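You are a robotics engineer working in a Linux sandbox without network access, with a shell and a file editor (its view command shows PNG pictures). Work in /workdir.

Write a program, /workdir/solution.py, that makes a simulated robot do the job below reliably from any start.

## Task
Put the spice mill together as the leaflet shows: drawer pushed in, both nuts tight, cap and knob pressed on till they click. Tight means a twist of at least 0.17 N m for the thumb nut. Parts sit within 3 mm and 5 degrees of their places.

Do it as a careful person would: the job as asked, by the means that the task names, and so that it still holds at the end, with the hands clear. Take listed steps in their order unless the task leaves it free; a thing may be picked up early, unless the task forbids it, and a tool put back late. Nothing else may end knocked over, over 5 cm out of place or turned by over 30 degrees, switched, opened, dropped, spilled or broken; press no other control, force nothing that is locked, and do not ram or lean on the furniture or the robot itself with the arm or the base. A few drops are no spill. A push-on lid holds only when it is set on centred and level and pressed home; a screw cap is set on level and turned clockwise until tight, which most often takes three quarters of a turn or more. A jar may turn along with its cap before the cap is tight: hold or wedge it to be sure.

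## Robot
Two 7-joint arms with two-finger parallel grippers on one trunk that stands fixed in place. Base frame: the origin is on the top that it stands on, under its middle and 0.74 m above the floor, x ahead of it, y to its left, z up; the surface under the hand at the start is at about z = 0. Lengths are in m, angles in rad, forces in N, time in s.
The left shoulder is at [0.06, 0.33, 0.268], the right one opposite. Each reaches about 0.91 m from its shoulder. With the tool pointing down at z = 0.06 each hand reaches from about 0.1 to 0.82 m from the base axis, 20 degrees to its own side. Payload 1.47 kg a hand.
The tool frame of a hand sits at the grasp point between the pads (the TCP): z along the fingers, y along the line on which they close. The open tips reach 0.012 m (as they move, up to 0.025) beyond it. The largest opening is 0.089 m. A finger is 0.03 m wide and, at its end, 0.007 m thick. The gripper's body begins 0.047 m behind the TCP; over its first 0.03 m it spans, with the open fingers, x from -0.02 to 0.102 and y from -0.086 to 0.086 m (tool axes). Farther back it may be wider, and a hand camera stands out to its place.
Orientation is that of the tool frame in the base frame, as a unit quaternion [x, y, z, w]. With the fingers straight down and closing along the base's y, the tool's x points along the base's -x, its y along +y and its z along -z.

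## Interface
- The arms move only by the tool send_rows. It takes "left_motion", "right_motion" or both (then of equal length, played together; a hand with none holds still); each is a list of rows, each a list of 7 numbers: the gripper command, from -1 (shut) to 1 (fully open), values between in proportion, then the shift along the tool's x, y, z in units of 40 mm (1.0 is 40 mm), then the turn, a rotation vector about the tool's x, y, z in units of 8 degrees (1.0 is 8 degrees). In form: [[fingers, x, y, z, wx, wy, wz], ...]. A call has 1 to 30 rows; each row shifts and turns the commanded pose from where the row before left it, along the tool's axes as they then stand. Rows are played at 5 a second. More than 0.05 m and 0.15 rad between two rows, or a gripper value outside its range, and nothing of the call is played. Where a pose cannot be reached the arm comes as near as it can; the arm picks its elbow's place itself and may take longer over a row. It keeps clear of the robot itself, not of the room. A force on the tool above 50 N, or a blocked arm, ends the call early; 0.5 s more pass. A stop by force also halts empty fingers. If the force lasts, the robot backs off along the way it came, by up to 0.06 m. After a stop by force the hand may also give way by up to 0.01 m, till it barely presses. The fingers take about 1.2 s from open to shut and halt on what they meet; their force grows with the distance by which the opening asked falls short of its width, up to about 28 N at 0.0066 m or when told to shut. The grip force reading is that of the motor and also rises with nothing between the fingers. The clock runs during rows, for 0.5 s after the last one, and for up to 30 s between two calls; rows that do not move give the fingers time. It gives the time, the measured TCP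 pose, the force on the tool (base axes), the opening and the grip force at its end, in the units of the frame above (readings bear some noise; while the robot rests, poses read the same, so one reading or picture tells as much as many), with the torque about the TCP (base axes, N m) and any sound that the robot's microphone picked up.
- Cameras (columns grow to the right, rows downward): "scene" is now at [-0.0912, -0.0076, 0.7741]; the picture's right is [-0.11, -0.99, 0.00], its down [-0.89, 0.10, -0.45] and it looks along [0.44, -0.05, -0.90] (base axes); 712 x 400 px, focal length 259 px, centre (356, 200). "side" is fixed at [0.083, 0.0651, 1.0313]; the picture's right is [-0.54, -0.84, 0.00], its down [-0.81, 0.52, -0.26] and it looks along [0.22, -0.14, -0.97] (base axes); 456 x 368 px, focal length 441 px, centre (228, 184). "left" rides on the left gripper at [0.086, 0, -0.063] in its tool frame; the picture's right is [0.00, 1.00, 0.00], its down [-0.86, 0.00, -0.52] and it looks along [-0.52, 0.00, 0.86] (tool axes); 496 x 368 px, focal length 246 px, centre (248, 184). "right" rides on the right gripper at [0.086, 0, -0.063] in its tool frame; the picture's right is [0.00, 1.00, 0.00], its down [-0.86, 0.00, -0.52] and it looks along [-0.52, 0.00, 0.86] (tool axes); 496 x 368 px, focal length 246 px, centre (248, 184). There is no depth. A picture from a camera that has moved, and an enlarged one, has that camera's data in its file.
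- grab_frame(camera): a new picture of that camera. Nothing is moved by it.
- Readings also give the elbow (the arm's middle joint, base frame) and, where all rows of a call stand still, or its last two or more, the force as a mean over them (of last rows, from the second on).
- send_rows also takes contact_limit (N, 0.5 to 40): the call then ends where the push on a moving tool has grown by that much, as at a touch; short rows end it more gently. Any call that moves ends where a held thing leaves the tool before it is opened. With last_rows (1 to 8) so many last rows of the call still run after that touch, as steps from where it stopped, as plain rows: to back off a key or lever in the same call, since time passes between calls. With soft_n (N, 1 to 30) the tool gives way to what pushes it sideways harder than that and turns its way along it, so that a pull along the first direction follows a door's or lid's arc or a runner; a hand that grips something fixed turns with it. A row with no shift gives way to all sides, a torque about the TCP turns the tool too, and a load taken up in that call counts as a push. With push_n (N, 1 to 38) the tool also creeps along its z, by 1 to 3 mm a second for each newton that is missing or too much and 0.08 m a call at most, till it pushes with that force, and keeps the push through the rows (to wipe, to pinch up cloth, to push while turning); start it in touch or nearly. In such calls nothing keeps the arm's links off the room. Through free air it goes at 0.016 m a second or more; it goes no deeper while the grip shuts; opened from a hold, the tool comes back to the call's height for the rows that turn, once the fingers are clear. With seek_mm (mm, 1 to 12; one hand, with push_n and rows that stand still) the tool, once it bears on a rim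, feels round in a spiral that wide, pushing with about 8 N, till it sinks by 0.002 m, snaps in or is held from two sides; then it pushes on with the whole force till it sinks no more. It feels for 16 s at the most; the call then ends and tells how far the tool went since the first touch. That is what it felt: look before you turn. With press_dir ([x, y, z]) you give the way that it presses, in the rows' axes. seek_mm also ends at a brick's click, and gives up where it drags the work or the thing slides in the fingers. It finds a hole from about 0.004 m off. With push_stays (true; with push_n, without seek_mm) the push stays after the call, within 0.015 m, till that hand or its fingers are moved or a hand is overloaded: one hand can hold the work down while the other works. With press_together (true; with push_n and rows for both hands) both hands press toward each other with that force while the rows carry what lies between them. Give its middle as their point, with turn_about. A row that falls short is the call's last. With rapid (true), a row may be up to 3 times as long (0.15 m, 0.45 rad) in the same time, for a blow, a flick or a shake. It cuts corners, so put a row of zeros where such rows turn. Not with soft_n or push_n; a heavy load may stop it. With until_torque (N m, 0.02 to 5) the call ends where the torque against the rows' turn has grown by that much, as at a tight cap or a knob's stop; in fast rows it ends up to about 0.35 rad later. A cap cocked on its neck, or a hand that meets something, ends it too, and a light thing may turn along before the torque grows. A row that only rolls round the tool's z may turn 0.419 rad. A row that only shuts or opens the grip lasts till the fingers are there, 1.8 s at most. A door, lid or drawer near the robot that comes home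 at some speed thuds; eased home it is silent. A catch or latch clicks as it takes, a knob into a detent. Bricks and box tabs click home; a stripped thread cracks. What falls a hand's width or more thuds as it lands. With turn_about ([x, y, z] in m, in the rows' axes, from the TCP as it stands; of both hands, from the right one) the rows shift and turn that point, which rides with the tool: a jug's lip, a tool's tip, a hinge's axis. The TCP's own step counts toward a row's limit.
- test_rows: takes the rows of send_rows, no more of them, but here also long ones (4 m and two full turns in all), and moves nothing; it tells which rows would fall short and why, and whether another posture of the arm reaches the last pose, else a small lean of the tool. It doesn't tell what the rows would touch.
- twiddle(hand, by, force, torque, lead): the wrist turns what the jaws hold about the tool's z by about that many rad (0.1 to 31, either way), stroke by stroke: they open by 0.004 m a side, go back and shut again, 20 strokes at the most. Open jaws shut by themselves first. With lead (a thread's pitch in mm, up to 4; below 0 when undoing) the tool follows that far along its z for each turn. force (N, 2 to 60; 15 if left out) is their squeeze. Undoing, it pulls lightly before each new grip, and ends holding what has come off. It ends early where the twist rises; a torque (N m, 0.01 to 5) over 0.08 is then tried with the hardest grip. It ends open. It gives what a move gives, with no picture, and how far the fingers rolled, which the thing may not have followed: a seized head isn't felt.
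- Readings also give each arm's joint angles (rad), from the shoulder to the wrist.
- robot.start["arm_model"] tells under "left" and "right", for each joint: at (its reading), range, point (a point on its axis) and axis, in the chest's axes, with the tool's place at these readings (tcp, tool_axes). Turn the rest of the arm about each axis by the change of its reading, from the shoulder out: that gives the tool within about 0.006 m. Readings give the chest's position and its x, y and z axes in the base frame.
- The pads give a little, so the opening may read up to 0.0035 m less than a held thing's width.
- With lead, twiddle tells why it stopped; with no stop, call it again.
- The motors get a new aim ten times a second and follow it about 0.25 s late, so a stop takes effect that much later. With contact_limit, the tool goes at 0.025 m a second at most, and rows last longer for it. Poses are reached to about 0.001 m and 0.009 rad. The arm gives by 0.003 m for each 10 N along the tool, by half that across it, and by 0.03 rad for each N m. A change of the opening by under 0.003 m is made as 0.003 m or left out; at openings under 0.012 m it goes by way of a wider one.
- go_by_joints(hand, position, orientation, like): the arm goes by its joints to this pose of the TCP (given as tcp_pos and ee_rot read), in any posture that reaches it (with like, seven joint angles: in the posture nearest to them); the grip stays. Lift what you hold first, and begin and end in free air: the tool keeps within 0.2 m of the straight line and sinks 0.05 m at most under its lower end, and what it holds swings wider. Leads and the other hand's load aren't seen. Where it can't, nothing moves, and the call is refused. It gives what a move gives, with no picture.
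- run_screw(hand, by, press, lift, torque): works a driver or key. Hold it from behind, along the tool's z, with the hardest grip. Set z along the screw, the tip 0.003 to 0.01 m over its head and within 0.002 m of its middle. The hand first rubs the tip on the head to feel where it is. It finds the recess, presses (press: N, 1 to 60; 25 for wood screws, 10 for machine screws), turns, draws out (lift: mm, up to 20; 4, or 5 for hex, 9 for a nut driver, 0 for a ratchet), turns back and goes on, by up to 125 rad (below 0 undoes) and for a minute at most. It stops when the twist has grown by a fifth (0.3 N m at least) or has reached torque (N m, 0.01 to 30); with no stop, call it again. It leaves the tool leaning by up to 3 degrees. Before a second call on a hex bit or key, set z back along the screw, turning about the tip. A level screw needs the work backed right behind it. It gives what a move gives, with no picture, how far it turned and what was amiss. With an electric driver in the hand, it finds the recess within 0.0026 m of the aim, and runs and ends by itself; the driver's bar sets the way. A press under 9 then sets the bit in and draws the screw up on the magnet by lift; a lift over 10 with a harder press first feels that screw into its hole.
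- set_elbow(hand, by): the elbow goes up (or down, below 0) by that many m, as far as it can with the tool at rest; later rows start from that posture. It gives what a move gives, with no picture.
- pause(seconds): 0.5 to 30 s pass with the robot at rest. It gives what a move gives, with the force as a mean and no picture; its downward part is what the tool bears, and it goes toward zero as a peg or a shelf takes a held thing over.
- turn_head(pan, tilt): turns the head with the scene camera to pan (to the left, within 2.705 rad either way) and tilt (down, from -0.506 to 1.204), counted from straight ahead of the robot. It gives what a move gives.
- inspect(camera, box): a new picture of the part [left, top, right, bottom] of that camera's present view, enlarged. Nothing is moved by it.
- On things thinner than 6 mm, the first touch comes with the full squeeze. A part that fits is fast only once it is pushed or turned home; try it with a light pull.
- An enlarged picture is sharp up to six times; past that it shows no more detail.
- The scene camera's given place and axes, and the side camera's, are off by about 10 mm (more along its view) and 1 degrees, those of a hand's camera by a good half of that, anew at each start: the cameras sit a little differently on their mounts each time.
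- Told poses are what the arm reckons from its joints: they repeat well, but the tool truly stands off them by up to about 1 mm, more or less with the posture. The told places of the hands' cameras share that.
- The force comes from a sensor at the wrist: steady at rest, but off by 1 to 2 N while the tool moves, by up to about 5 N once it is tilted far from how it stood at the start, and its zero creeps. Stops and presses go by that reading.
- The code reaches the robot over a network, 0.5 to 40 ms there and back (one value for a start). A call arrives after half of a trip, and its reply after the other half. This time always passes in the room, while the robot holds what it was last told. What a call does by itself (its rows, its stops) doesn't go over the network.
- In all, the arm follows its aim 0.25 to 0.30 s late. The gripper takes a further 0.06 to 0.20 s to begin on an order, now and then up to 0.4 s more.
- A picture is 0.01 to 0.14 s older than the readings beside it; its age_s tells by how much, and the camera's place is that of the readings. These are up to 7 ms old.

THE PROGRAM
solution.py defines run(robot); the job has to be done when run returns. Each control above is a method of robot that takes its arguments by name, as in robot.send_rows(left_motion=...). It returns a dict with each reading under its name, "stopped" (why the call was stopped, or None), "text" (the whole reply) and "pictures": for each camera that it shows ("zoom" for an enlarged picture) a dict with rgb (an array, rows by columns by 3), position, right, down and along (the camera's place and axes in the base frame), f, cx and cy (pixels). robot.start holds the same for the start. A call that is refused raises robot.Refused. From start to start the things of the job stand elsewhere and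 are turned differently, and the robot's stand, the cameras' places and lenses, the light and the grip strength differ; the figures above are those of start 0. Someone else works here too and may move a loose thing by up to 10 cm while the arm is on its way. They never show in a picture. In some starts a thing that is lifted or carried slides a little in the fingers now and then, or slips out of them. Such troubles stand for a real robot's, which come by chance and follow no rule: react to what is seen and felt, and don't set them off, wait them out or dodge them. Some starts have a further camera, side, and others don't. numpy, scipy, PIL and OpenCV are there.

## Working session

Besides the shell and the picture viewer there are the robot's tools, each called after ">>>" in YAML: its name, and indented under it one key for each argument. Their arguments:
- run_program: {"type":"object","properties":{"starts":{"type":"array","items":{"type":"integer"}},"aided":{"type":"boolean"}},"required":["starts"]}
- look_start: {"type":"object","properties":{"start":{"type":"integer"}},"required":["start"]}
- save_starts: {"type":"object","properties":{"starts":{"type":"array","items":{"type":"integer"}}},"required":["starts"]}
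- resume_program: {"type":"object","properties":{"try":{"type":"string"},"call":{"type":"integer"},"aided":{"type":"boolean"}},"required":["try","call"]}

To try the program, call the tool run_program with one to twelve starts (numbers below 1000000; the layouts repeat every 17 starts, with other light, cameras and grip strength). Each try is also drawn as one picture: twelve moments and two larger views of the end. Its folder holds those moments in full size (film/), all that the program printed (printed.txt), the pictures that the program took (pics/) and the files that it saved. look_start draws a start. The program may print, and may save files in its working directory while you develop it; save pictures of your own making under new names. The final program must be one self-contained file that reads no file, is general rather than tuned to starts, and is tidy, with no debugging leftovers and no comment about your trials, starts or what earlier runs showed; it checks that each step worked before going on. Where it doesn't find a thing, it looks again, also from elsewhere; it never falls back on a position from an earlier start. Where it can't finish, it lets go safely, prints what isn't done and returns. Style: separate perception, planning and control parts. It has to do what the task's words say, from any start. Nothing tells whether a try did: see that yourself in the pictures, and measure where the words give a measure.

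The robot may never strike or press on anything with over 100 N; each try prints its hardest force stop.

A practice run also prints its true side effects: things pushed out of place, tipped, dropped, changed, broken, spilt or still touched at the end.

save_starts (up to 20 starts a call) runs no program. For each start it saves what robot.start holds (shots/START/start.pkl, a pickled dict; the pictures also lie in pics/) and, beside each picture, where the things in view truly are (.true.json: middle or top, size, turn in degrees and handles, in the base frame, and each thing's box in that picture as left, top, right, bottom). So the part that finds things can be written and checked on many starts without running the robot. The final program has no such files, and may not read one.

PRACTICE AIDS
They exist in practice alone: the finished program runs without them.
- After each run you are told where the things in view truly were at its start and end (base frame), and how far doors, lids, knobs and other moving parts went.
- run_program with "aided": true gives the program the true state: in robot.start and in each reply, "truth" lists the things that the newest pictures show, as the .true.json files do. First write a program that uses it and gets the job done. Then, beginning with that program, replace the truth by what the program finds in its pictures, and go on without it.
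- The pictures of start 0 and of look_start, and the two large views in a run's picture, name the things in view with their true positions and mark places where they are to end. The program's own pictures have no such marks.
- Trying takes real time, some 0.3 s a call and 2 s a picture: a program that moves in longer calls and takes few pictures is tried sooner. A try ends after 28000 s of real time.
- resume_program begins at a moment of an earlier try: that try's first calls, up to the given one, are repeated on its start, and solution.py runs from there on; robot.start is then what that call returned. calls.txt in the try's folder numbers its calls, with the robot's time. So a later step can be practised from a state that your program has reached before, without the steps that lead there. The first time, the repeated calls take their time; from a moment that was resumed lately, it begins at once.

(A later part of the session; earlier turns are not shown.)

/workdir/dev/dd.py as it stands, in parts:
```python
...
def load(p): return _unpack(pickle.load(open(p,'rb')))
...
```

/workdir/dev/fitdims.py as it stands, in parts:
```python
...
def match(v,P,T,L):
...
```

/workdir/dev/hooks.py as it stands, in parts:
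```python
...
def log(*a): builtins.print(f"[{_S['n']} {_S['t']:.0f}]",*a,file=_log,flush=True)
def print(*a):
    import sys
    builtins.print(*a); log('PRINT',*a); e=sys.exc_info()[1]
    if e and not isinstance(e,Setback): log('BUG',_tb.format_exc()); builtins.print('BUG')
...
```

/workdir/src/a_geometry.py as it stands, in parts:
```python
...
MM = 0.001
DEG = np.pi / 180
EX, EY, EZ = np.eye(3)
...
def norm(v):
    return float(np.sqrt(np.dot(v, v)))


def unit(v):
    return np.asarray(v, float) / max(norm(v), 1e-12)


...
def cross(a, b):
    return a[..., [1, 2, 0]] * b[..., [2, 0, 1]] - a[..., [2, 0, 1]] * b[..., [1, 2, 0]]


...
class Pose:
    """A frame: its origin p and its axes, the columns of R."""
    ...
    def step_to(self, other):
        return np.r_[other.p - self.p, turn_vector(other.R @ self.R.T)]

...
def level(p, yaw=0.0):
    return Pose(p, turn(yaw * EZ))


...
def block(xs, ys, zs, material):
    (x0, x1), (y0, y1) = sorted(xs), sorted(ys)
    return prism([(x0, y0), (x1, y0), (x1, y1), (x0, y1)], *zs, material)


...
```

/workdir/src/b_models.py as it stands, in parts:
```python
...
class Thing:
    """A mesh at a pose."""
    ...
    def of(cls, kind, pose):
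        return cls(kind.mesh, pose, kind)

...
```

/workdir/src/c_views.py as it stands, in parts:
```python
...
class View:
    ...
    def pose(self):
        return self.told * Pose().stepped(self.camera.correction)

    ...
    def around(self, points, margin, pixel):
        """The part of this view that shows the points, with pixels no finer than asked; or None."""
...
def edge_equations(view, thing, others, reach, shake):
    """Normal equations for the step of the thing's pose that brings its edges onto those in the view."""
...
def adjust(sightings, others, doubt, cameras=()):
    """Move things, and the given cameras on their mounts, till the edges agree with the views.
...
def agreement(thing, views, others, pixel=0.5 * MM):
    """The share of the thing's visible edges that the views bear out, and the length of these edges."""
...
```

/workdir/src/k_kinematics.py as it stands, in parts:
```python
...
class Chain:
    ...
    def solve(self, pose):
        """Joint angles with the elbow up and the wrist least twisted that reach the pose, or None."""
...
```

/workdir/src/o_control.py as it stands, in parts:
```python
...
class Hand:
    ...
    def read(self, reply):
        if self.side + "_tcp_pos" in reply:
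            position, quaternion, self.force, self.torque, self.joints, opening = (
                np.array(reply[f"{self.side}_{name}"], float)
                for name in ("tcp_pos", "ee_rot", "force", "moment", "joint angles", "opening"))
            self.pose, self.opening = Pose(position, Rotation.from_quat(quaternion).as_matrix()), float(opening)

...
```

View /tmp/m.png

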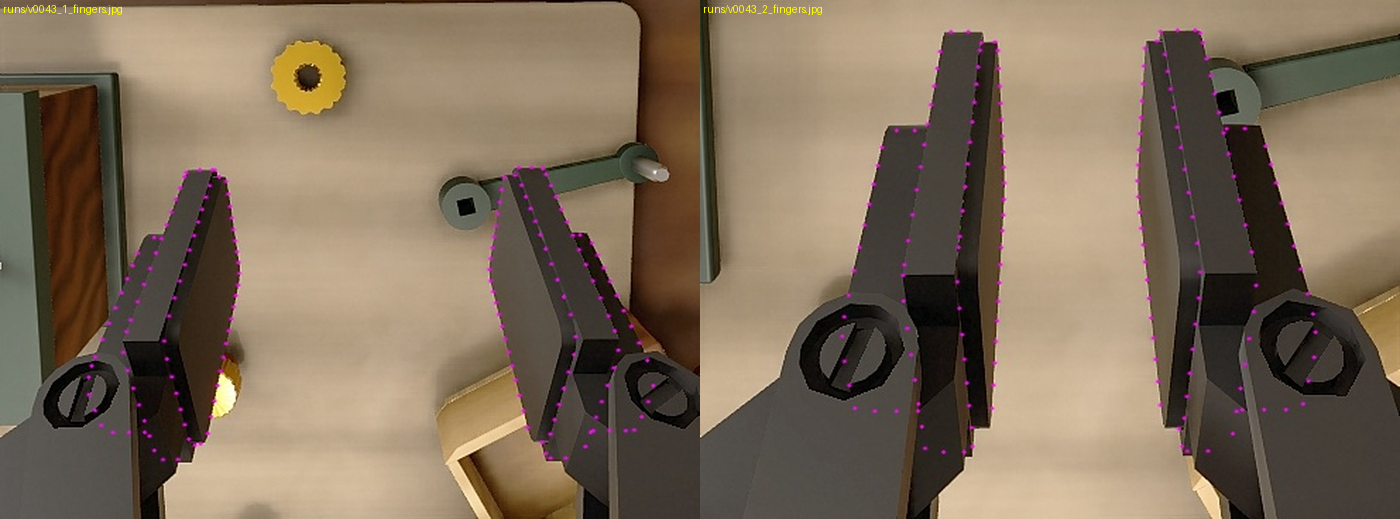

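```bash
cd /workdir; cat > /tmp/c65d.py <<'E'
exec(open('/workdir/dev/dd.py').read())
import sys
run=sys.argv[1]
fs=sorted(glob.glob(f'runs/{run}/d*_mill.pkl'))[:int(sys.argv[2])]
cams={}
for f in fs:
    m,views,others=load(f)
    for v in views: cams.setdefault(tuple(np.round(v.camera.correction*1000,1).tolist()),[]).append((f,m,v,others))
import re
t=re.search(r'\] +case \[([^\]]*)\] E\[([^\]]*)\]',open(f'runs/{run}/log.txt').read())
true=(np.array(t[1].split(),float)-np.array(t[2].split(),float))/1000
for key,l in cams.items():
    print(run,key)
    for f,m,v,others in l[::max(1,len(l)//int(sys.argv[3]))]:
        best=[]
        for dz in (-3,0,3):
            tr=Thing.of(m.kind,Pose(true+dz*MM*EZ,m.pose.R))
            adjust([(tr,[v],np.r_[[3*MM]*3,.002,.002,.01],0.1*MM)],others,4*MM)
            best.append((agreement(tr,[v],others)[0],tr.pose))
        a,p=max(best,key=lambda e:e[0])
        print('   ',f[-14:-9],'eye',np.round(v.pose.p*1000),'E',(p((0,0,.08))-true-[0,0,.08])*1000,'%.2f'%a)
E
python3 /tmp/c65d.py 054_start65 32 12 & python3 /tmp/c65d.py 053_start66 32 8 > /tmp/o66; wait; cat /tmp/o66
```

```text
054_start65 (0.1, 1.7, 8.8, -3.5, -2.6, 11.8)
053_start66 (-3.4, -0.9, 8.6, -0.8, -2.6, -6.6)Traceback (most recent call last):
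  File "/tmp/c65d.py", line 17, in <module>
    tr=Thing.of(m.kind,Pose(true+dz*MM*EZ,m.pose.R))
  File "/workdir/src/b_models.py", line 162, in of
    return cls(kind.mesh, pose, kind)
               ^^^^^^^^^
AttributeError: 'NoneType' object has no attribute 'mesh'
Traceback (most recent call last):
  File "/tmp/c65d.py", line 17, in <module>
    tr=Thing.of(m.kind,Pose(true+dz*MM*EZ,m.pose.R))
  File "/workdir/src/b_models.py", line 162, in of
    return cls(kind.mesh, pose, kind)
               ^^^^^^^^^
AttributeError: 'NoneType' object has no attribute 'mesh'
```

```bash
cd /workdir; sed -i 's/tr=Thing.of(m.kind,Pose(true+dz\*MM\*EZ,m.pose.R))/tr=Thing(m.mesh,Pose(true+dz*MM*EZ,m.pose.R))/' /tmp/c65d.py
python3 /tmp/c65d.py 054_start65 32 12 & python3 /tmp/c65d.py 053_start66 32 8 > /tmp/o66; wait; cat /tmp/o66; sed -n 225,280p src/b_models.py
```

```text
054_start65 (0.1, 1.7, 8.8, -3.5, -2.6, 11.8)
    d0174 eye [198. -27. 203.] E [ 0.8 -0.1 -0.1] 0.90
    d0426 eye [436. -38. 276.] E [ 0.3 -0.1 -0.9] 0.93
    d0444 eye [493.  19. 259.] E [-0.5 -0.3 -1.6] 0.87
    d0475 eye [330. -67. 270.] E [ 0.1 -0.1 -0.1] 0.85
    d0494 eye [446.  19. 258.] E [-0.3  0.  -1.1] 0.88
    d0494 eye [276.  61. 230.] E [ 0.3 -0.5 -0.7] 0.76
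    d0525 eye [460. -27. 318.] E [-0.2  0.5 -1.9] 0.76
    d0543 eye [520.  78. 307.] E [-0.5 -0.1 -1.4] 0.89
    d0543 eye [240.  78. 307.] E [ 0.9 -0.3 -1.4] 0.81
    d0640 eye [340. 163. 242.] E [-0.2 -0.3 -0.5] 0.87
    d0653 eye [340. 163. 244.] E [-0.1 -0.2 -0.1] 0.84
    d0701 eye [460.  14. 249.] E [ 0.3 -0.2 -0.7] 0.89
    d0701 eye [337. 198. 249.] E [ 0.   0.1 -0.6] 0.76
    d0730 eye [437.   2. 242.] E [ 0.  -0.2 -0.6] 0.83
    d0743 eye [437.   2. 244.] E [ 0.1 -0.6 -0.7] 0.85
    d0798 eye [ 460. -135.  248.] E [ 0.3  0.2 -1.3] 0.86
    d0798 eye [337.  49. 249.] E [ 0.2 -0.2 -0. ] 0.82
054_start65 (-2.1, 2.9, -5.3, 8.1, -7.3, 7.4)
    d0174 eye [313. 156. 215.] E [ 1.1 -2.1  0.7] 0.90
    d0196 eye [483.  74. 213.] E [-1.1 -0.5  0.3] 0.86
    d0218 eye [455. 116. 213.] E [-0.5 -1.3  0.2] 0.87
    d0272 eye [484.  73. 215.] E [-0.9 -0.5  0. ] 0.84
    d0294 eye [485.  73. 214.] E [-1.1 -0.5  0.1] 0.83
    d0316 eye [485.  72. 213.] E [-1.  -0.5  0.1] 0.85
    d0371 eye [454. 116. 214.] E [-0.5 -1.2  0.3] 0.86
    d0393 eye [479.  72. 214.] E [-1.2 -0.4  0.2] 0.85
    d0832 eye [357. 102. 314.] E [ 2.1 -2.   0.8] 0.83
    d0868 eye [ 384. -103.  302.] E [2.2 1.6 1.5] 0.80
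    d0909 eye [403. 102. 319.] E [ 0.9 -1.9  0.9] 0.82
    d0927 eye [503. -20. 319.] E [-0.3  0.1  1. ] 0.81
    d1037 eye [382. 104. 317.] E [ 1.6 -2.3  0.7] 0.72
    d1259 eye [381. 104. 317.] E [ 1.6 -2.1  1.9] 0.65
    d1365 eye [381. 104. 316.] E [ 1.7 -2.1  1. ] 0.70
053_start66 (-3.4, -0.9, 8.6, -0.8, -2.6, -6.6)
    d0178 eye [ 298. -136.  145.] E [0.2 1.3 3. ] 0.81
    d0195 eye [ 172. -143.  202.] E [ 0.4 -0.4 -1. ] 0.87
    d0254 eye [ 362. -142.  275.] E [ 0.2  0.7 -1.4] 0.88
    d0269 eye [428. -73. 258.] E [-0.2  0.1 -1.5] 0.86
    d0421 eye [ 272. -183.  228.] E [ 0.4  0.3 -1.4] 0.85
    d0476 eye [ 206. -190.  305.] E [ 0.1  0.5 -1.4] 0.84
    d0520 eye [306. -13. 243.] E [-1.  -0.3 -0.8] 0.83
    d0570 eye [ 135. -110.  247.] E [-0.3 -0.6 -0.7] 0.81
    d0617 eye [451. -41. 243.] E [-0.8 -0.2 -0.3] 0.80
    d0681 eye [ 280. -137.  247.] E [-0.4 -0.5 -0.7] 0.81
053_start66 (2.8, -3.5, -12.8, -0.6, -6.2, -4.9)
    d0222 eye [313.  47. 215.] E [ 0.4 -2.1 -0.5] 0.78
    d0455 eye [310.  19. 356.] E [ 1.   0.6 -0.3] 0.62
    d0476 eye [317.  24. 362.] E [ 0.1 -1.9 -0.7] 0.74
    d0713 eye [410. -71. 317.] E [-1.5  0.2 -1.8] 0.76
    d0734 eye [389. -49. 332.] E [-1.7 -0.8 -0.3] 0.82
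    d0734 eye [183. -74. 301.] E [ 1.8 -1.1 -0.5] 0.80
    d0740 eye [335.  16. 311.] E [-0.6 -2.  -0.4] 0.79
    d0777 eye [408. -98. 322.] E [-0.5  0.3  0.1] 0.79
    d0804 eye [357.  47. 318.] E [-0.5 -2.6 -0.8] 0.79
    d0804 eye [ 474. -137.  318.] E [-1.1  0.6  0. ] 0.83
    d0815 eye [449.   7. 318.] E [-1.7 -1.6 -0.3] 0.70
    d0815 eye [ 302. -204.  318.] E [ 1.5  1.1 -1.4] 0.72

class Scene:
    """Where everything is believed to be."""

    def __init__(self):
        self.forget()

    def forget(self):
        """Keep nothing but the robot's own mast and pedestals."""
        self.fixed = [Thing(mast_mesh(), Pose())] + [Thing(pedestal_mesh(), Pose((0.06, y, 0))) for y in (0.33, -0.33)]
        self.mill, self.loose = [], []

    @property
    def case(self):
        return self.mill[0]

    @property
    def things(self):
        return self.fixed + self.mill + self.loose

    def without(self, *things):
        return [thing for thing in self.things if thing not in things]

    def first(self, kind):
        return next(thing for thing in self.things if thing.kind is kind)

    def missing(self):
        """The kinds of the parts that are not accounted for."""
        return list((Counter(seat.kind for seat in SEATS) - Counter(thing.kind for thing in self.things)).elements())

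    def is_filled(self, seat):
        return len(self.mill) > SEATS.index(seat) + 1

    def on_spindle(self, pose):
        """The pose, shifted sideways to the head of the spindle."""
        return pose.shifted((self.first(SPINDLE).pose(SPINDLE_SQUARE) - pose.p) * [1, 1, 0])

    def place_of(self, seat):
        """Where a part belongs, as the part that takes it stands now."""
        if seat.kind is KNOB:
            return self.first(CRANK).pose * Pose(CRANK_PIN)
        pose = self.case.pose * Pose(seat.place)
        return self.on_spindle(pose) if seat.kind in (WHEEL, CRANK, CAP) else pose

    def whole_mill(self, but=None):
        """The case with the parts on it, as one thing."""
        solids = [(self.case.pose.local(t.pose(t.mesh.points)), t.mesh.faces, t.mesh.materials)
                  for t in self.mill if t is not but or t is self.case]
        kind = Kind("mill", Mesh(*solids), CASE.lump / MM, CASE.radius / MM, floor=CASE.floor)
        kind.mesh.samples = 300 + sum(thing.mesh.samples for thing in self.mill[:5])
        return Thing.of(kind, self.case.pose)

    def move_mill(self, pose):
        motion = level(pose.p, pose.yaw) * level(self.case.pose.p, self.case.pose.yaw).inverse()
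        for thing in self.mill:
            thing.pose = motion * thing.pose
```

```bash
cd /workdir; cat > /tmp/c65e.py <<'E'
exec(open('/workdir/dev/dd.py').read())
import sys,re
run=sys.argv[1]; zc=float(sys.argv[2])
fs=sorted(glob.glob(f'runs/{run}/d*_mill.pkl'))[:32]
L=[]
for f in fs:
    m,views,others=load(f)
    for v in views:
        if abs(v.camera.correction[2]*1000-zc)<.2: L.append((f,m,v,others))
t=re.search(r'\] +case \[([^\]]*)\] E\[([^\]]*)\]',open(f'runs/{run}/log.txt').read())
true=(np.array(t[1].split(),float)-np.array(t[2].split(),float))/1000
c0=L[0][2].camera.correction.copy(); C0=L[0][2].camera.covariance.copy()
rows=[]
for f,m,v,others in L:
    best=[]
    for dz in (-3,0,3):
        tr=Thing(m.mesh,Pose(true+dz*MM*EZ,m.pose.R))
        adjust([(tr,[v],np.r_[[3*MM]*3,.01,.01,.01],0.1*MM)],others,4*MM)
        best.append((agreement(tr,[v],others)[0],tr))
    a,tr=max(best,key=lambda e:e[0])
    if a<.7: continue
    cv=v.around(tr.corners,4*MM,.25*MM)
    h,g=edge_equations(cv,tr,others,3,0.3*MM)
    nominal=level(true,np.round(m.pose.yaw/DEG)*DEG)
    d=nominal.step_to(tr.pose)
    R,arm=v.pose.R,tr.pose.p-v.pose.p
    carried=np.block([[R,cross(R.T,arm).T],[np.zeros((3,3)),R]])
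    rows.append((f,h,d,carried,a,v))
    print(f[-14:-9],np.round(v.pose.p*1000),'%.2f'%a,d*1000,'in cam',np.linalg.solve(carried,d)*1000)
for name,pc,po in (('camera only',np.diag(np.repeat([.005,.01],3)**-2.),np.diag([1e12]*6)),('camera+offset',np.diag(np.repeat([.005,.01],3)**-2.),np.diag(np.repeat([.003,.003],3)**-2.)),('fingers+offset',np.linalg.inv(C0),np.diag(np.repeat([.003,.003],3)**-2.))):
    H=block_diag(pc,po); b=np.zeros(12)
    for f,h,d,carried,a,v in rows:
        J=np.c_[-carried,np.eye(6)]; H=H+J.T@h@J; b+=J.T@h@d
    x=np.linalg.solve(H,b)
    chi=[(d-np.c_[-c,np.eye(6)]@x)@h@(d-np.c_[-c,np.eye(6)]@x) for f,h,d,c,a,v in rows]
    print(name,(c0+x[:6])*1000,x[6:]*1000,'chi',np.array(chi))
print('none',np.array([d@h@d for f,h,d,c,a,v in rows]))
E
python3 /tmp/c65e.py 054_start65 -5.3 & python3 /tmp/c65e.py 053_start66 -12.8 > /tmp/o66; wait; cat /tmp/o66
```

```text
d0174 [313. 156. 215.] 0.90 [ 1.3 -2.3  0.7 -1.9 -3.  -1.1] in cam [ 0.8  1.5  1.1 -1.9  1.5  2.8]
d0196 [483.  74. 213.] 0.86 [-1.4 -0.7  0.2 -3.2  3.2  0.3] in cam [-0.2  0.3  0.7 -4.1  1.5  1. ]
d0218 [455. 116. 213.] 0.87 [-0.4 -1.2  0.2  1.1 -0.2 -0.6] in cam [ 0.8  1.2  0.6  0.9 -0.9  0. ]
d0272 [484.  73. 215.] 0.84 [-1.2 -0.7 -0.  -3.4  3.2  0.6] in cam [-0.2  0.   0.8 -4.2  1.8  0.9]
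d0294 [235.  68. 215.] 0.85 [ 4.1 -1.4  0.9 -1.2 -8.6 -1.1] in cam [ 0.   1.6  2.  -8.4  0.9  2.3]
d0294 [485.  73. 214.] 0.83 [-1.2 -0.6  0.1 -1.5  1.4 -0.5] in cam [-0.   0.6  0.7 -1.9  0.3  1. ]
d0316 [225.  17. 214.] 0.88 [ 4.1 -0.1  0.9  1.2 -7.4 -0.5] in cam [-0.2  1.7  1.9 -7.4  0.7  1.3]
d0316 [485.  72. 213.] 0.85 [-1.1 -0.6  0.1 -1.5  1.4 -0.4] in cam [ 0.   0.6  0.7 -1.9  0.4  0.9]
d0371 [454. 116. 214.] 0.86 [-0.5 -1.1  0.3  0.9 -1.3 -0.6] in cam [ 0.5  1.4  0.6  1.6 -0.2  0.7]
d0393 [220.  17. 215.] 0.87 [ 4.1 -0.   1.2  0.3 -8.2 -0.8] in cam [ 0.1  1.7  1.8 -8.2 -0.2  0.9]
d0393 [479.  72. 214.] 0.86 [-1.4 -0.6  0.1 -3.   2.1  0.5] in cam [-0.4  0.5  0.8 -3.1  1.8  1. ]
d0444 [294. 104. 271.] 0.78 [  2.7  -0.8   1.9  -1.4 -18.   -1.7] in cam [ -1.5  -0.7  -0.8 -13.6   7.6   9.3]
d0832 [357. 102. 314.] 0.83 [ 2.2 -1.6  0.7  4.6 -0.5  2.1] in cam [ 1.   3.5  0.8  4.3  2.5 -1. ]
d0868 [467. 105. 302.] 0.83 [ 0.2 -1.2  0.6  3.  -2.3 -0.2] in cam [ 1.2  2.   0.4  3.7 -0.6 -0.2]
d0868 [ 384. -103.  302.] 0.87 [ 2.7  2.2  0.9  0.3 -5.6  0.4] in cam [-1.1  2.1  0.8 -0.4 -3.8 -4.1]
d0874 [381. 104. 308.] 0.75 [ 1.7 -1.8  0.6  4.3  0.   1.1] in cam [ 1.6  3.2  0.8  4.3  0.5 -1. ]
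d0909 [403. 102. 319.] 0.81 [ 1.2 -1.8  0.7  1.4 -2.6  0.7] in cam [0.9 2.2 0.3 2.  2.2 0.5]
d0927 [503. -20. 319.] 0.81 [-0.5  0.2  1.   2.2  2.8 -2. ] in cam [ 0.7  0.2 -0.6 -2.8 -2.9  0. ]
d0955 [381. 105. 317.] 0.78 [ 1.9 -1.6  0.3  4.6 -2.3 -1.6] in cam [1.4 2.9 0.9 4.7 1.1 2.5]
d1037 [382. 104. 317.] 0.79 [ 1.9 -2.   0.4  5.  -4.1 -2.4] in cam [0.9 3.5 1.1 5.  2.3 4.1]
d1119 [380. 105. 317.] 0.74 [ 1.8 -2.2  0.3 -0.9 -2.7 -0.6] in cam [ 1.   1.8  0.8 -0.9  2.   1.9]
d1312 [380. 104. 317.] 0.71 [ 2.4 -2.6  0.7 -0.2 -8.   0.4] in cam [-0.   2.6  0.7 -0.1  7.1  3.7]
d1475 [381. 105. 317.] 0.70 [  1.8  -2.7   0.8 -11.8  -4.9  -1.4] in cam [  0.5  -0.9  -0.3 -11.7   3.6   3.8]
camera only [-2.5  1.3 -6.   9.4 -8.4  6.4] [ 0.  0. -0.  0.  0. -0.] chi [  6.1  11.3  10.7  15.8  57.   11.6  53.3  11.2  10.5  54.4  11.6  44.   23.2  21.9 106.7  28.7  13.4  37.3  26.5  31.8   9.   29.4  55.8]
camera+offset [-2.1  2.  -6.9 10.9 -6.8  6.1] [ 1.6  0.3  1.   2.1 -2.4  0.9] chi [ 1.5 11.2  4.1 12.4  7.8  7.8  2.5  6.4  3.8  5.6 10.8 54.  14.3  6.9 22.2 18.5  5.3  7.5 15.  19.1  0.8 14.5 53.5]
fingers+offset [-2.4  2.9 -6.2 12.6 -5.8  5.3] [ 1.4 -0.1  0.9  3.  -2.9  2.1] chi [ 2.7 21.6  9.1 20.3 16.1 18.8 13.4 16.1  9.9 15.8 23.4 34.3 19.3  6.4 48.9 23.1  4.7  5.1 18.4 25.6  2.9 19.1 47.9]
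none [ 73.3  24.4  19.7  19.9 178.6  17.8 164.8  16.1  18.9 169.5  22.7 114.7  99.5  29.8 121.6  89.6  54.5  15.8  81.2 106.4  78.4 125.3 130.7]
d0222 [313.  47. 215.] 0.79 [ 0.3 -2.4 -0.5 -3.1  2.   1.8] in cam [ 0.5  0.6  1.9 -3.1 -0.2 -2.6]
d0476 [317.  24. 362.] 0.76 [-0.  -2.1 -0.6 -1.9  2.8  3.4] in cam [ 0.6  0.9  1.4 -1.9 -1.1 -4.3]
d0713 [410. -71. 317.] 0.76 [-1.5  0.3 -1.7  1.7 -4.3  4.9] in cam [-0.4  1.8  2.5  4.4  1.4 -4.9]
d0734 [389. -49. 332.] 0.84 [-1.7 -0.7 -0.2  1.2 -0.5  4.3] in cam [-0.1  1.8  1.   0.9  1.1 -4.3]
d0734 [183. -74. 301.] 0.81 [ 1.9 -1.2 -0.5 -1.3  0.1  3.5] in cam [-1.3  1.   1.6  0.   1.4 -3.5]
d0740 [335.  16. 311.] 0.80 [-0.5 -1.8 -0.4  3.5 -2.1  7.7] in cam [-1.3  2.5  1.6  3.8  5.2 -5.9]
d0777 [408. -98. 322.] 0.77 [ 0.1 -0.1  0.4 -2.8 -8.2 -1.1] in cam [-0.2  2.8  0.3  8.6  0.5  1.6]
d0804 [357.  47. 318.] 0.75 [-0.4 -2.7 -0.8 -1.9 -0.1  5.3] in cam [-1.1  0.7  2.  -1.9  3.7 -3.8]
d0804 [ 474. -137.  318.] 0.84 [-1.3  0.4 -0.2 -2.8  1.7  3.1] in cam [-1.4  0.7  1.  -0.5  4.5  0. ]
d0815 [ 302. -204.  318.] 0.71 [  2.6   1.   -0.6   1.8 -13.   -0.2] in cam [ 1.5 -0.7  0.6 -6.6 -8.4 -7.6]
camera only [  3.3  -4.6 -14.3  -0.8  -7.5  -0.9] [ 0. -0.  0.  0. -0. -0.] chi [14.4  4.6 10.6  4.3  7.1 17.1 53.5  9.6  9.1 33.6]
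camera+offset [  3.1  -4.5 -14.3  -0.7  -6.   -1.5] [ 0.5 -0.5  0.  -0.6 -2.1  1.3] chi [ 7.6  3.4 10.3  4.5  4.3 17.5 34.1  5.6 12.3 19.8]
fingers+offset [  2.7  -3.5 -13.5   1.6  -4.5  -4.1] [ 0.3 -0.7 -0.2  0.2 -2.4  4.4] chi [ 9.5  5.2 24.7  8.5 16.5 25.4 37.3 11.5 15.3 25.3]
none [61.6 48.3 63.9 40.1 58.8 91.  25.3 95.1 20.7 85.9]
```

```bash
cd /workdir; cat > /tmp/rel.py <<'E'
exec(open('/workdir/dev/dd.py').read())
import sys,re
def refit2(mill,views,others,sz,tilt):
    tries=[]
    for shift,angle in ((0.8*MM,0.004),(4*MM,0.04)):
        t=Thing(mill.mesh,mill.pose)
        adjust([(t,views,np.r_[shift,shift,sz,tilt,tilt,angle],0.3*MM)],others,2.5*shift)
        tries.append((agreement(t,views,others)[0]-0.13*len(tries),t.pose))
    return max(tries,key=lambda e:e[0])
out=[]
for run in sys.argv[2:]:
    lines=open(run+'/log.txt').read().split('\n'); seen=set()
    for a,b in zip(lines,lines[1:]):
        ma=re.match(r'\[(\d+) \d+\] +load (.*?) [\d.]+ at \[([^\]]*)\] E\[([^\]]*)\].*moved \[([^\]]*)\]',a); mb=re.match(r'\[(\d+) \d+\] +mill ([\d.]+) moved.*E\[([^\]]*)\]',b)
        if not(ma and mb) or ma[2] in seen or ma[2] in('drawer','hopper','burr ring'): continue
        seen.add(ma[2])
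        m,views,others=load(f'{run}/d{int(mb[1]):04d}_mill.pkl')
        El=np.array(ma[4].split(),float); Em=np.array(mb[3].split(),float)
        s0,p0=refit2(m,views,others,1e-6,1e-6); s1,p1=refit2(m,views,others,1.5*MM,1e-6)
        E1=Em+(p1.p-p0.p)*1000
        th,tool,view,oth=load(f'{run}/d{int(ma[1]):04d}_load.pkl')
        out.append((run,ma[2],El,Em,E1,s0,s1,tool.R@np.array(ma[5].split(),float),unit(th.middle-view.pose.p)))
pickle.dump(out,open(sys.argv[1],'wb'))
E
(timeout 280 python3 /tmp/rel.py /tmp/r1.pkl runs/054_start{53,57,63,64,65,67,68} runs/053_start{66,51,52} &  timeout 280 python3 /tmp/rel.py /tmp/r2.pkl runs/054_start{71,72,75,77,78} runs/053_start{54,55,56,58,59}; wait); grep -n "level_doubt" -A3 src/a_geometry.py src/d_finding.py | head -20; dev/L 054_start65 "inspect drawer" 150 | sed -n 1,40p
```

```text
src/d_finding.py:229:def level_doubt(shift, angle):
src/d_finding.py-230-    """Doubts of a pose that stays level on its ground."""
src/d_finding.py-231-    return np.array([shift, shift, 1e-5, 1e-5, 1e-5, angle])
src/d_finding.py-232-
--
src/d_finding.py:257:        adjust([(flat, views, level_doubt(2 * MM, 0.05), 0.5 * MM)], others, 2 * MM)
src/d_finding.py-258-        is_near = np.linalg.norm(flat.corners - thing.corners, axis=1).max() < 3.5 * MM
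src/d_finding.py-259-        if is_near or agreement(flat, views, others)[0] > agreement(thing, views, others)[0] - 0.03:
src/d_finding.py-260-            thing.pose = flat.pose
--
src/d_finding.py:271:        doubt = np.repeat([0.3 * kind.radius, 0.2], 3) if kind.is_part else level_doubt(0.4 * kind.radius, 0.1)
src/d_finding.py-272-        if not kind.is_part:
src/d_finding.py-273-            clues = clues_about(thing.corners, kind.radius, kind.radius / 20, views, others, 1)
src/d_finding.py-274-            thing.pose = climb([(thing, clues)], thing.middle, doubt) * pose
[174 281] inspect drawer 0.70 case-frame [0.1 -97.8 6.9] E[-0. -0.1 2.] tilt 7.4/6 dyaw 0.0
[177 286] DRIFT [0.28, -0.13, 0.79, 2.45, 0.13, 0.79, 0.98] wanted [1.08, -0.09, 0.0, 2.45, 0.0, 0.78, 1.08] r t0 az-0 o36 [248.3 20. 54.6]
[180 293] shut 19.9
[183 299] feel (4, 0.0015) touch off [-3.4 0.3 -0.3] dF [-0.8 0. 0.2]
[189 310] DRIFT [0.41, -0.11, 0.58, 2.38, -0.17, 0.74, -2.03] wanted [0.99, -0.09, 0.0, 2.38, -0.26, 0.76, -1.97] r t12 az180 o0 [322.6 20.2 163.1]
[194 317] DRIFT [0.45, 0.31, 0.38, 1.84, -0.03, 1.21, 0.45] wanted [0.8, 0.29, -0.0, 1.84, 0.09, 1.21, 0.36] r t12 az23 o0 [392. 34.1 163.1]
[196 318] mill 0.46 moved [-2.3 -0.4 0.2] E[-1.4 -0.5 -0.5] dyaw 0.0
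[196 318] inspect drawer 0.61 case-frame [0. -52.6 8.9] E[2.1 -0.4 -3.2] tilt 3.7/0 dyaw 0.1
[199 321] DRIFT [0.56, -0.04, 0.42, 2.36, 0.01, 0.82, 0.97] wanted [0.98, -0.03, 0.0, 2.36, 0.0, 0.81, 0.98] r t0 az0 o36 [295.1 19.5 61.5]
[202 328] shut 19.6
[211 342] DRIFT [0.65, -0.1, 0.34, 2.38, -0.21, 0.75, -2.0] wanted [0.99, -0.09, 0.0, 2.38, -0.26, 0.76, -1.97] r t12 az180 o0 [323.7 19.6 163.1]
[218 350] mill 0.54 moved [0.1 -0.6 0.2] E[-1.3 -1. -0.5] dyaw 0.3
[218 350] inspect drawer 0.70 case-frame [0.6 -53.6 10.9] E[2. -0.9 -0.7] tilt 3.2/0 dyaw -0.8
[224 362] shut 19.9
[225 362] feel (6, 0.003) free off [-0. 0.7 1.6] dF [-0.4 1.8 1.6]
[227 365] feel (4, 0.0015) free off [-1.2 0.3 1.1] dF [-4.8 -1.2 0.9]
[230 369] PRINT Trying to push the drawer in: the drawer is not home.
[245 382] DRIFT [-0.21, -0.55, 0.44, 2.09, 0.2, 1.42, 0.17] wanted [0.4, -0.48, 0.0, 2.09, -0.05, 1.4, 0.4] l t8 az0 o0 [400. 200. 380.]
[257 391] DRIFT [-0.04, -0.51, 0.32, 2.09, 0.12, 1.41, 0.24] wanted [0.4, -0.48, 0.0, 2.1, -0.05, 1.4, 0.4] r t8 az0 o0 [400. -200. 380.]
[265 399] DRIFT [0.59, -0.11, 0.4, 2.38, -0.19, 0.75, -2.02] wanted [0.99, -0.1, 0.0, 2.38, -0.26, 0.76, -1.97] r t12 az180 o0 [322.6 19.2 164.5]
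[272 407] mill 0.60 moved [0.1 0.3 -0.2] E[-1.2 -0.8 -0.5] dyaw 0.0
[272 407] inspect drawer 0.64 case-frame [0.2 -53.7 9.6] E[2.3 -0.6 -2.6] tilt 3.8/0 dyaw 0.2
[278 418] shut 19.9
[287 431] DRIFT [0.7, -0.01, 0.32, 2.26, -0.26, 0.87, -1.56] wanted [1.02, -0.01, 0.0, 2.26, -0.27, 0.87, -1.55] r t12 az158 o0 [326.2 32.9 163.9]
[294 438] mill 0.60 moved [0.1 0.2 -0.1] E[-1.1 -0.6 -0.5] dyaw -0.0
[294 438] inspect drawer 0.67 case-frame [1.4 -50.6 9.] E[4.2 -1.7 -0.9] tilt 0.5/0 dyaw -0.2
[300 450] shut 19.6
[316 472] mill 0.60 moved [-0.1 0. 0.] E[-1.2 -0.6 -0.5] dyaw 0.0
[316 472] inspect drawer 0.66 case-frame [-0.2 -53.8 9.] E[2.9 -0.2 -2.8] tilt 3.2/0 dyaw -0.3
[322 483] shut 19.9
[328 490] PRINT Trying to push the drawer in: the drawer is not home.
[343 502] DRIFT [0.0, -0.51, 0.29, 2.09, 0.11, 1.4, 0.25] wanted [0.4, -0.48, 0.0, 2.09, -0.05, 1.4, 0.4] l t8 az0 o0 [400. 200. 380.]
[356 512] DRIFT [-0.13, -0.53, 0.38, 2.09, 0.16, 1.42, 0.2] wanted [0.4, -0.48, 0.0, 2.1, -0.05, 1.4, 0.4] r t8 az0 o0 [400. -200. 380.]
[364 520] DRIFT [0.52, -0.1, 0.47, 2.38, -0.18, 0.75, -2.02] wanted [0.99, -0.09, 0.0, 2.38, -0.26, 0.76, -1.97] r t12 az180 o0 [324.1 19.6 163.3]
[369 527] DRIFT [0.57, 0.32, 0.32, 1.8, -0.08, 1.23, 0.13] wanted [0.85, 0.31, -0.0, 1.8, 0.01, 1.24, 0.06] r t12 az45 o0 [385.7 45.1 163.3]
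[371 528] mill 0.56 moved [0.1 -0.6 0.2] E[-1.1 -1.2 -0.5] dyaw 0.2
[371 528] inspect drawer 0.64 case-frame [-0.2 -54.4 11.4] E[1.6 -0.9 -0.4] tilt 3.9/0 dyaw -1.7
[374 532] DRIFT [0.66, -0.04, 0.32, 2.36, 0.02, 0.82, 0.97] wanted [0.98, -0.04, 0.0, 2.36, 0.0, 0.82, 0.98] r t0 az0 o36 [293.5 19.9 63.8]
[377 538] shut 19.9
[378 539] feel (6, 0.003) free off [0.1 1.1 2.1] dF [-0.7 1.2 3.3]
```

```bash
cd /workdir; cat > /tmp/rel2.py <<'E'
import pickle,numpy as np
np.set_printoptions(precision=1,suppress=True,linewidth=200)
o=pickle.load(open('/tmp/r1.pkl','rb'))+pickle.load(open('/tmp/r2.pkl','rb'))
A=[]
for run,k,El,Em,E1,s0,s1,mv,sight in o:
    a,b=(El-Em)[:2],(El-E1)[:2]; h=sight[:2]/np.linalg.norm(sight[:2])
    El2=El.copy()
    if mv[2]>0.3: El2=El-sight*(sight@mv)
    c=(El2-E1)[:2]; d=(El2-Em)[:2]
    A.append([np.linalg.norm(x) for x in (a,b,c,d)]+[a@h,a@[-h[1],h[0]],b@h,s0,s1])
    if max(A[-1][:4])>1.5: print(run[5:],k,'El',El,'Em',Em,'E1',E1,'mv',mv,np.array(A[-1][:6]),'%.2f %.2f'%(s0,s1))
A=np.array(A); np.set_printoptions(precision=2); print(len(A),'rms',np.sqrt((A**2).mean(0)),'mean',A.mean(0),'p90',np.percentile(abs(A),90,0))
E
python3 /tmp/rel2.py; grep -n "SEATS = " -A14 src/b_models.py; grep -n "DRAWER_KNOB" src/*.py | head; sed -n 236,262p src/d_finding.py
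```

```text
054_start53 spindle El [ 1.5 -0.8  0.4] Em [-0.3 -1.4 -0.5] E1 [-0.9 -1.3 -1.9] mv [ 1.1 -0.5 -0.3] [ 1.9  2.4  2.4  1.9 -1.8  0.7] 0.74 0.83
054_start53 setting wheel El [-1.7 -0.4 -0.7] Em [-0.3 -1.2 -0.5] E1 [-0.3 -1.1 -1.3] mv [ 0.1  0.2 -1.3] [ 1.6  1.6  1.6  1.6  1.4 -0.7] 0.60 0.64
054_start53 knob El [1.1 0.4 0.2] Em [ 0.1 -1.  -0.5] E1 [-0.6 -0.6 -1. ] mv [-0.   0.1 -1. ] [ 1.7  2.   2.   1.7 -1.5 -0.8] 0.62 0.56
054_start65 setting wheel El [ 0.2 -0.5  2.3] Em [ 2.3 -2.2 -0.5] E1 [ 2.2 -2.1  0.7] mv [ 0.3 -0.   1.8] [ 2.7  2.5  1.9  2.1 -2.2 -1.6] 0.60 0.69
054_start65 cap El [0.5 1.5 3.7] Em [ 1.8 -2.1 -0.5] E1 [ 1.8 -2.1  0.2] mv [ 0.5 -0.4  3.4] [ 3.8  3.9  2.5  2.5 -3.6 -1.3] 0.73 0.73
054_start67 thumb nut El [ 0.4 -0.4 -1. ] Em [-0.5  0.9 -0.5] E1 [-0.5  0.9 -0.9] mv [-0.1  0.1 -1.1] [1.6 1.6 1.6 1.6 1.6 0. ] 0.76 0.79
054_start67 crank El [-0.5  1.7 -1.6] Em [-0.8 -1.2 -0.5] E1 [-1.1 -0.4 -1.1] mv [-1.3 -0.2 -2.3] [2.9 2.2 2.2 2.9 2.8 0.7] 0.71 0.75
053_start66 thumb nut El [0.4 0.7 0.6] Em [-0.5 -0.9 -0.5] E1 [-0.5 -1.  -1. ] mv [-0.1  0.1  0.2] [ 1.8  1.9  1.9  1.8 -1.7 -0.8] 0.66 0.69
053_start51 setting wheel El [ 1.7  0.1 -0.2] Em [ 0.   0.8 -0.5] E1 [-0.1  0.7 -1.7] mv [-0.  -0.1 -0.3] [ 1.8  1.8  1.8  1.8 -1.7  0.7] 0.74 0.78
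053_start51 knob El [ 1.5 -0.9  0.4] Em [-0.1 -0.5 -0.5] E1 [-0.1 -0.3 -1.1] mv [-0.   0.1  0.2] [ 1.6  1.7  1.7  1.6 -1.1 -1.2] 0.67 0.68
054_start71 knob El [ 1.2  0.4 -0.1] Em [-0.3 -0.2 -0.5] E1 [-0.3 -0.2 -0.6] mv [ 0.1  0.2 -1.7] [ 1.6  1.6  1.6  1.6 -1.5  0.6] 0.66 0.69
054_start72 crank El [-0.4 -1.5 -1.2] Em [ 0.6 -0.1 -0.5] E1 [ 0.6 -0.1 -0.5] mv [-0.6  0.1 -0.7] [ 1.7  1.7  1.7  1.7  1.5 -0.8] 0.76 0.76
054_start72 cap El [ 1.3 -0.5  0.7] Em [-0.3 -0.3 -0.5] E1 [-0.1 -0.3 -0.1] mv [ 0.   0.1 -0.7] [ 1.6  1.4  1.4  1.6 -1.6 -0.2] 0.62 0.65
053_start55 spindle El [ 0.4 -0.4  0.8] Em [-1.1 -0.3 -0.5] E1 [-1.1 -0.3 -0.3] mv [-0.3 -0.4  0.4] [ 1.5  1.5  1.7  1.6 -1.5 -0.3] 0.79 0.83
053_start58 knob El [0.9 0.6 0.5] Em [-0.2 -0.5 -0.4] E1 [-0.2 -0.5 -0. ] mv [-0.1 -0.4  1.4] [ 1.6  1.5  1.1  1.1 -1.6 -0.1] 0.82 0.82
053_start59 knob El [1.9 2.1 0.2] Em [ 0.1 -0.2 -0.5] E1 [ 0.1 -0.2  0. ] mv [-0.2  0.  -1.4] [ 2.9  2.9  2.9  2.9 -2.9 -0.4] 0.64 0.64
116 rms [1.06 1.07 1.01 1.01 0.93 0.51 0.93 0.76 0.77] mean [ 0.86  0.88  0.85  0.83 -0.1  -0.02 -0.14  0.76  0.77] p90 [1.61 1.57 1.6  1.61 1.53 0.77 1.51 0.85 0.87]
212:SEATS = [Seat(DRAWER, (0, -54.7, 9.5), (0, -108, 1.5), (0, -45, 1.5)),
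213-         Seat(SPINDLE, (0, 0, 51), (0, 0, 35)),
214-         Seat(RING, (0, 0, 62), (0, 0, 106)),
215-         Seat(HOPPER, (0, 0, 78), (0, 0, 90), yaws=(0.0, np.pi)),
216-         Seat(NUT, (-74, 0, 83.7), (0, 0, 16), (0, 0, 6.6)),
217-         Seat(NUT, (74, 0, 83.7), (0, 0, 16), (0, 0, 6.6)),
218-         Seat(WHEEL, (0, 0, 129.5), (0, 0, 38)),
219-         Seat(CRANK, (0, 0, 137.5), (0, 0, 30)),
220-         Seat(CAP, (0, 0, 149.5), (0, 0, 18), (0, 0, 2.3)),
221-         Seat(KNOB, (82, 0, 143.3), (0, 0, 28), (0, 0, 3.5))]
222-CRANK_PIN, SPINDLE_SQUARE = np.array([82, 0, 5.8]) * MM, np.array([0, 0, 93]) * MM
223-DRAWER_KNOB, DRAWER_KNOB_WIDTH, SILL = np.array([0, -24.3, 21]) * MM, 20 * MM, np.array([0, -59.8, 9]) * MM
224-
225-
226-class Scene:
src/b_models.py:223:DRAWER_KNOB, DRAWER_KNOB_WIDTH, SILL = np.array([0, -24.3, 21]) * MM, 20 * MM, np.array([0, -59.8, 9]) * MM
src/n_planner.py:329:        over = place.R @ [0, -8 * MM, tip_reach(DRAWER_KNOB_WIDTH) - 7 * MM]
src/n_planner.py:332:            take, leave = (self.stance(side, Pose(point + over, R), LIFT, DRAWER_KNOB_WIDTH, rooms[side])
src/n_planner.py:333:                           for point in (knob, place(DRAWER_KNOB + 1.5 * MM * EZ)))
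src/r_job.py:280:            place, knob = self.scene.place_of(seat), drawer.pose(DRAWER_KNOB)
src/r_job.py:281:            if norm(knob - place(DRAWER_KNOB)) < 2.2 * MM:
src/r_job.py:287:            self.mover.grip(hand, DRAWER_KNOB_WIDTH)
    kind, points = thing.kind, thing.cloud
    clues = clues_about(thing.corners, 0.3 * kind.radius, kind.radius / 30, views, others, 0)
    score = sum(clue.score(kind, thing.pose.R[None], thing.pose(kind.lump)[None, None], clue.sketch(thing, 500))[0, 0]
                for clue in clues)
    gap = abs(np.percentile(points[:, 2] - ground(points, others), 1)) if kind.is_part else 0
    return score - max(gap / MM - 2, 0) * 0.3 * len(clues)


def clashes(thing, others):
    """Whether the thing's lump lies where some other thing is."""
    lump = thing.pose(thing.kind.lump)
    return any(np.linalg.norm(other.mesh.cloud - other.pose.local(lump), axis=1).min() < 0.25 * thing.kind.radius
               for other in others if other.kind and other.kind.is_part)


def settle(thing, views, others):
    """Set a fitted thing exactly level on the ground if it is nearly so, or the views bear that out as well."""
    kind, up = thing.kind, np.sign(thing.pose.R[2, 2]) * EZ
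    if abs(thing.pose.R[2, 2]) > np.cos(15 * DEG):
        flat = Thing.of(kind, thing.pose.turned(turn_vector(turn_between(thing.pose.R[:, 2], up)), thing.middle))
        flat.pose = flat.pose.raised((ground(flat.cloud, others, 2 * MM) - flat.cloud[:, 2]).max())
        adjust([(flat, views, level_doubt(2 * MM, 0.05), 0.5 * MM)], others, 2 * MM)
        is_near = np.linalg.norm(flat.corners - thing.corners, axis=1).max() < 3.5 * MM
        if is_near or agreement(flat, views, others)[0] > agreement(thing, views, others)[0] - 0.03:
            thing.pose = flat.pose
    if kind.is_round:
        thing.pose = thing.pose * level((0, 0, 0), azimuth(thing.pose.R[2]))
```

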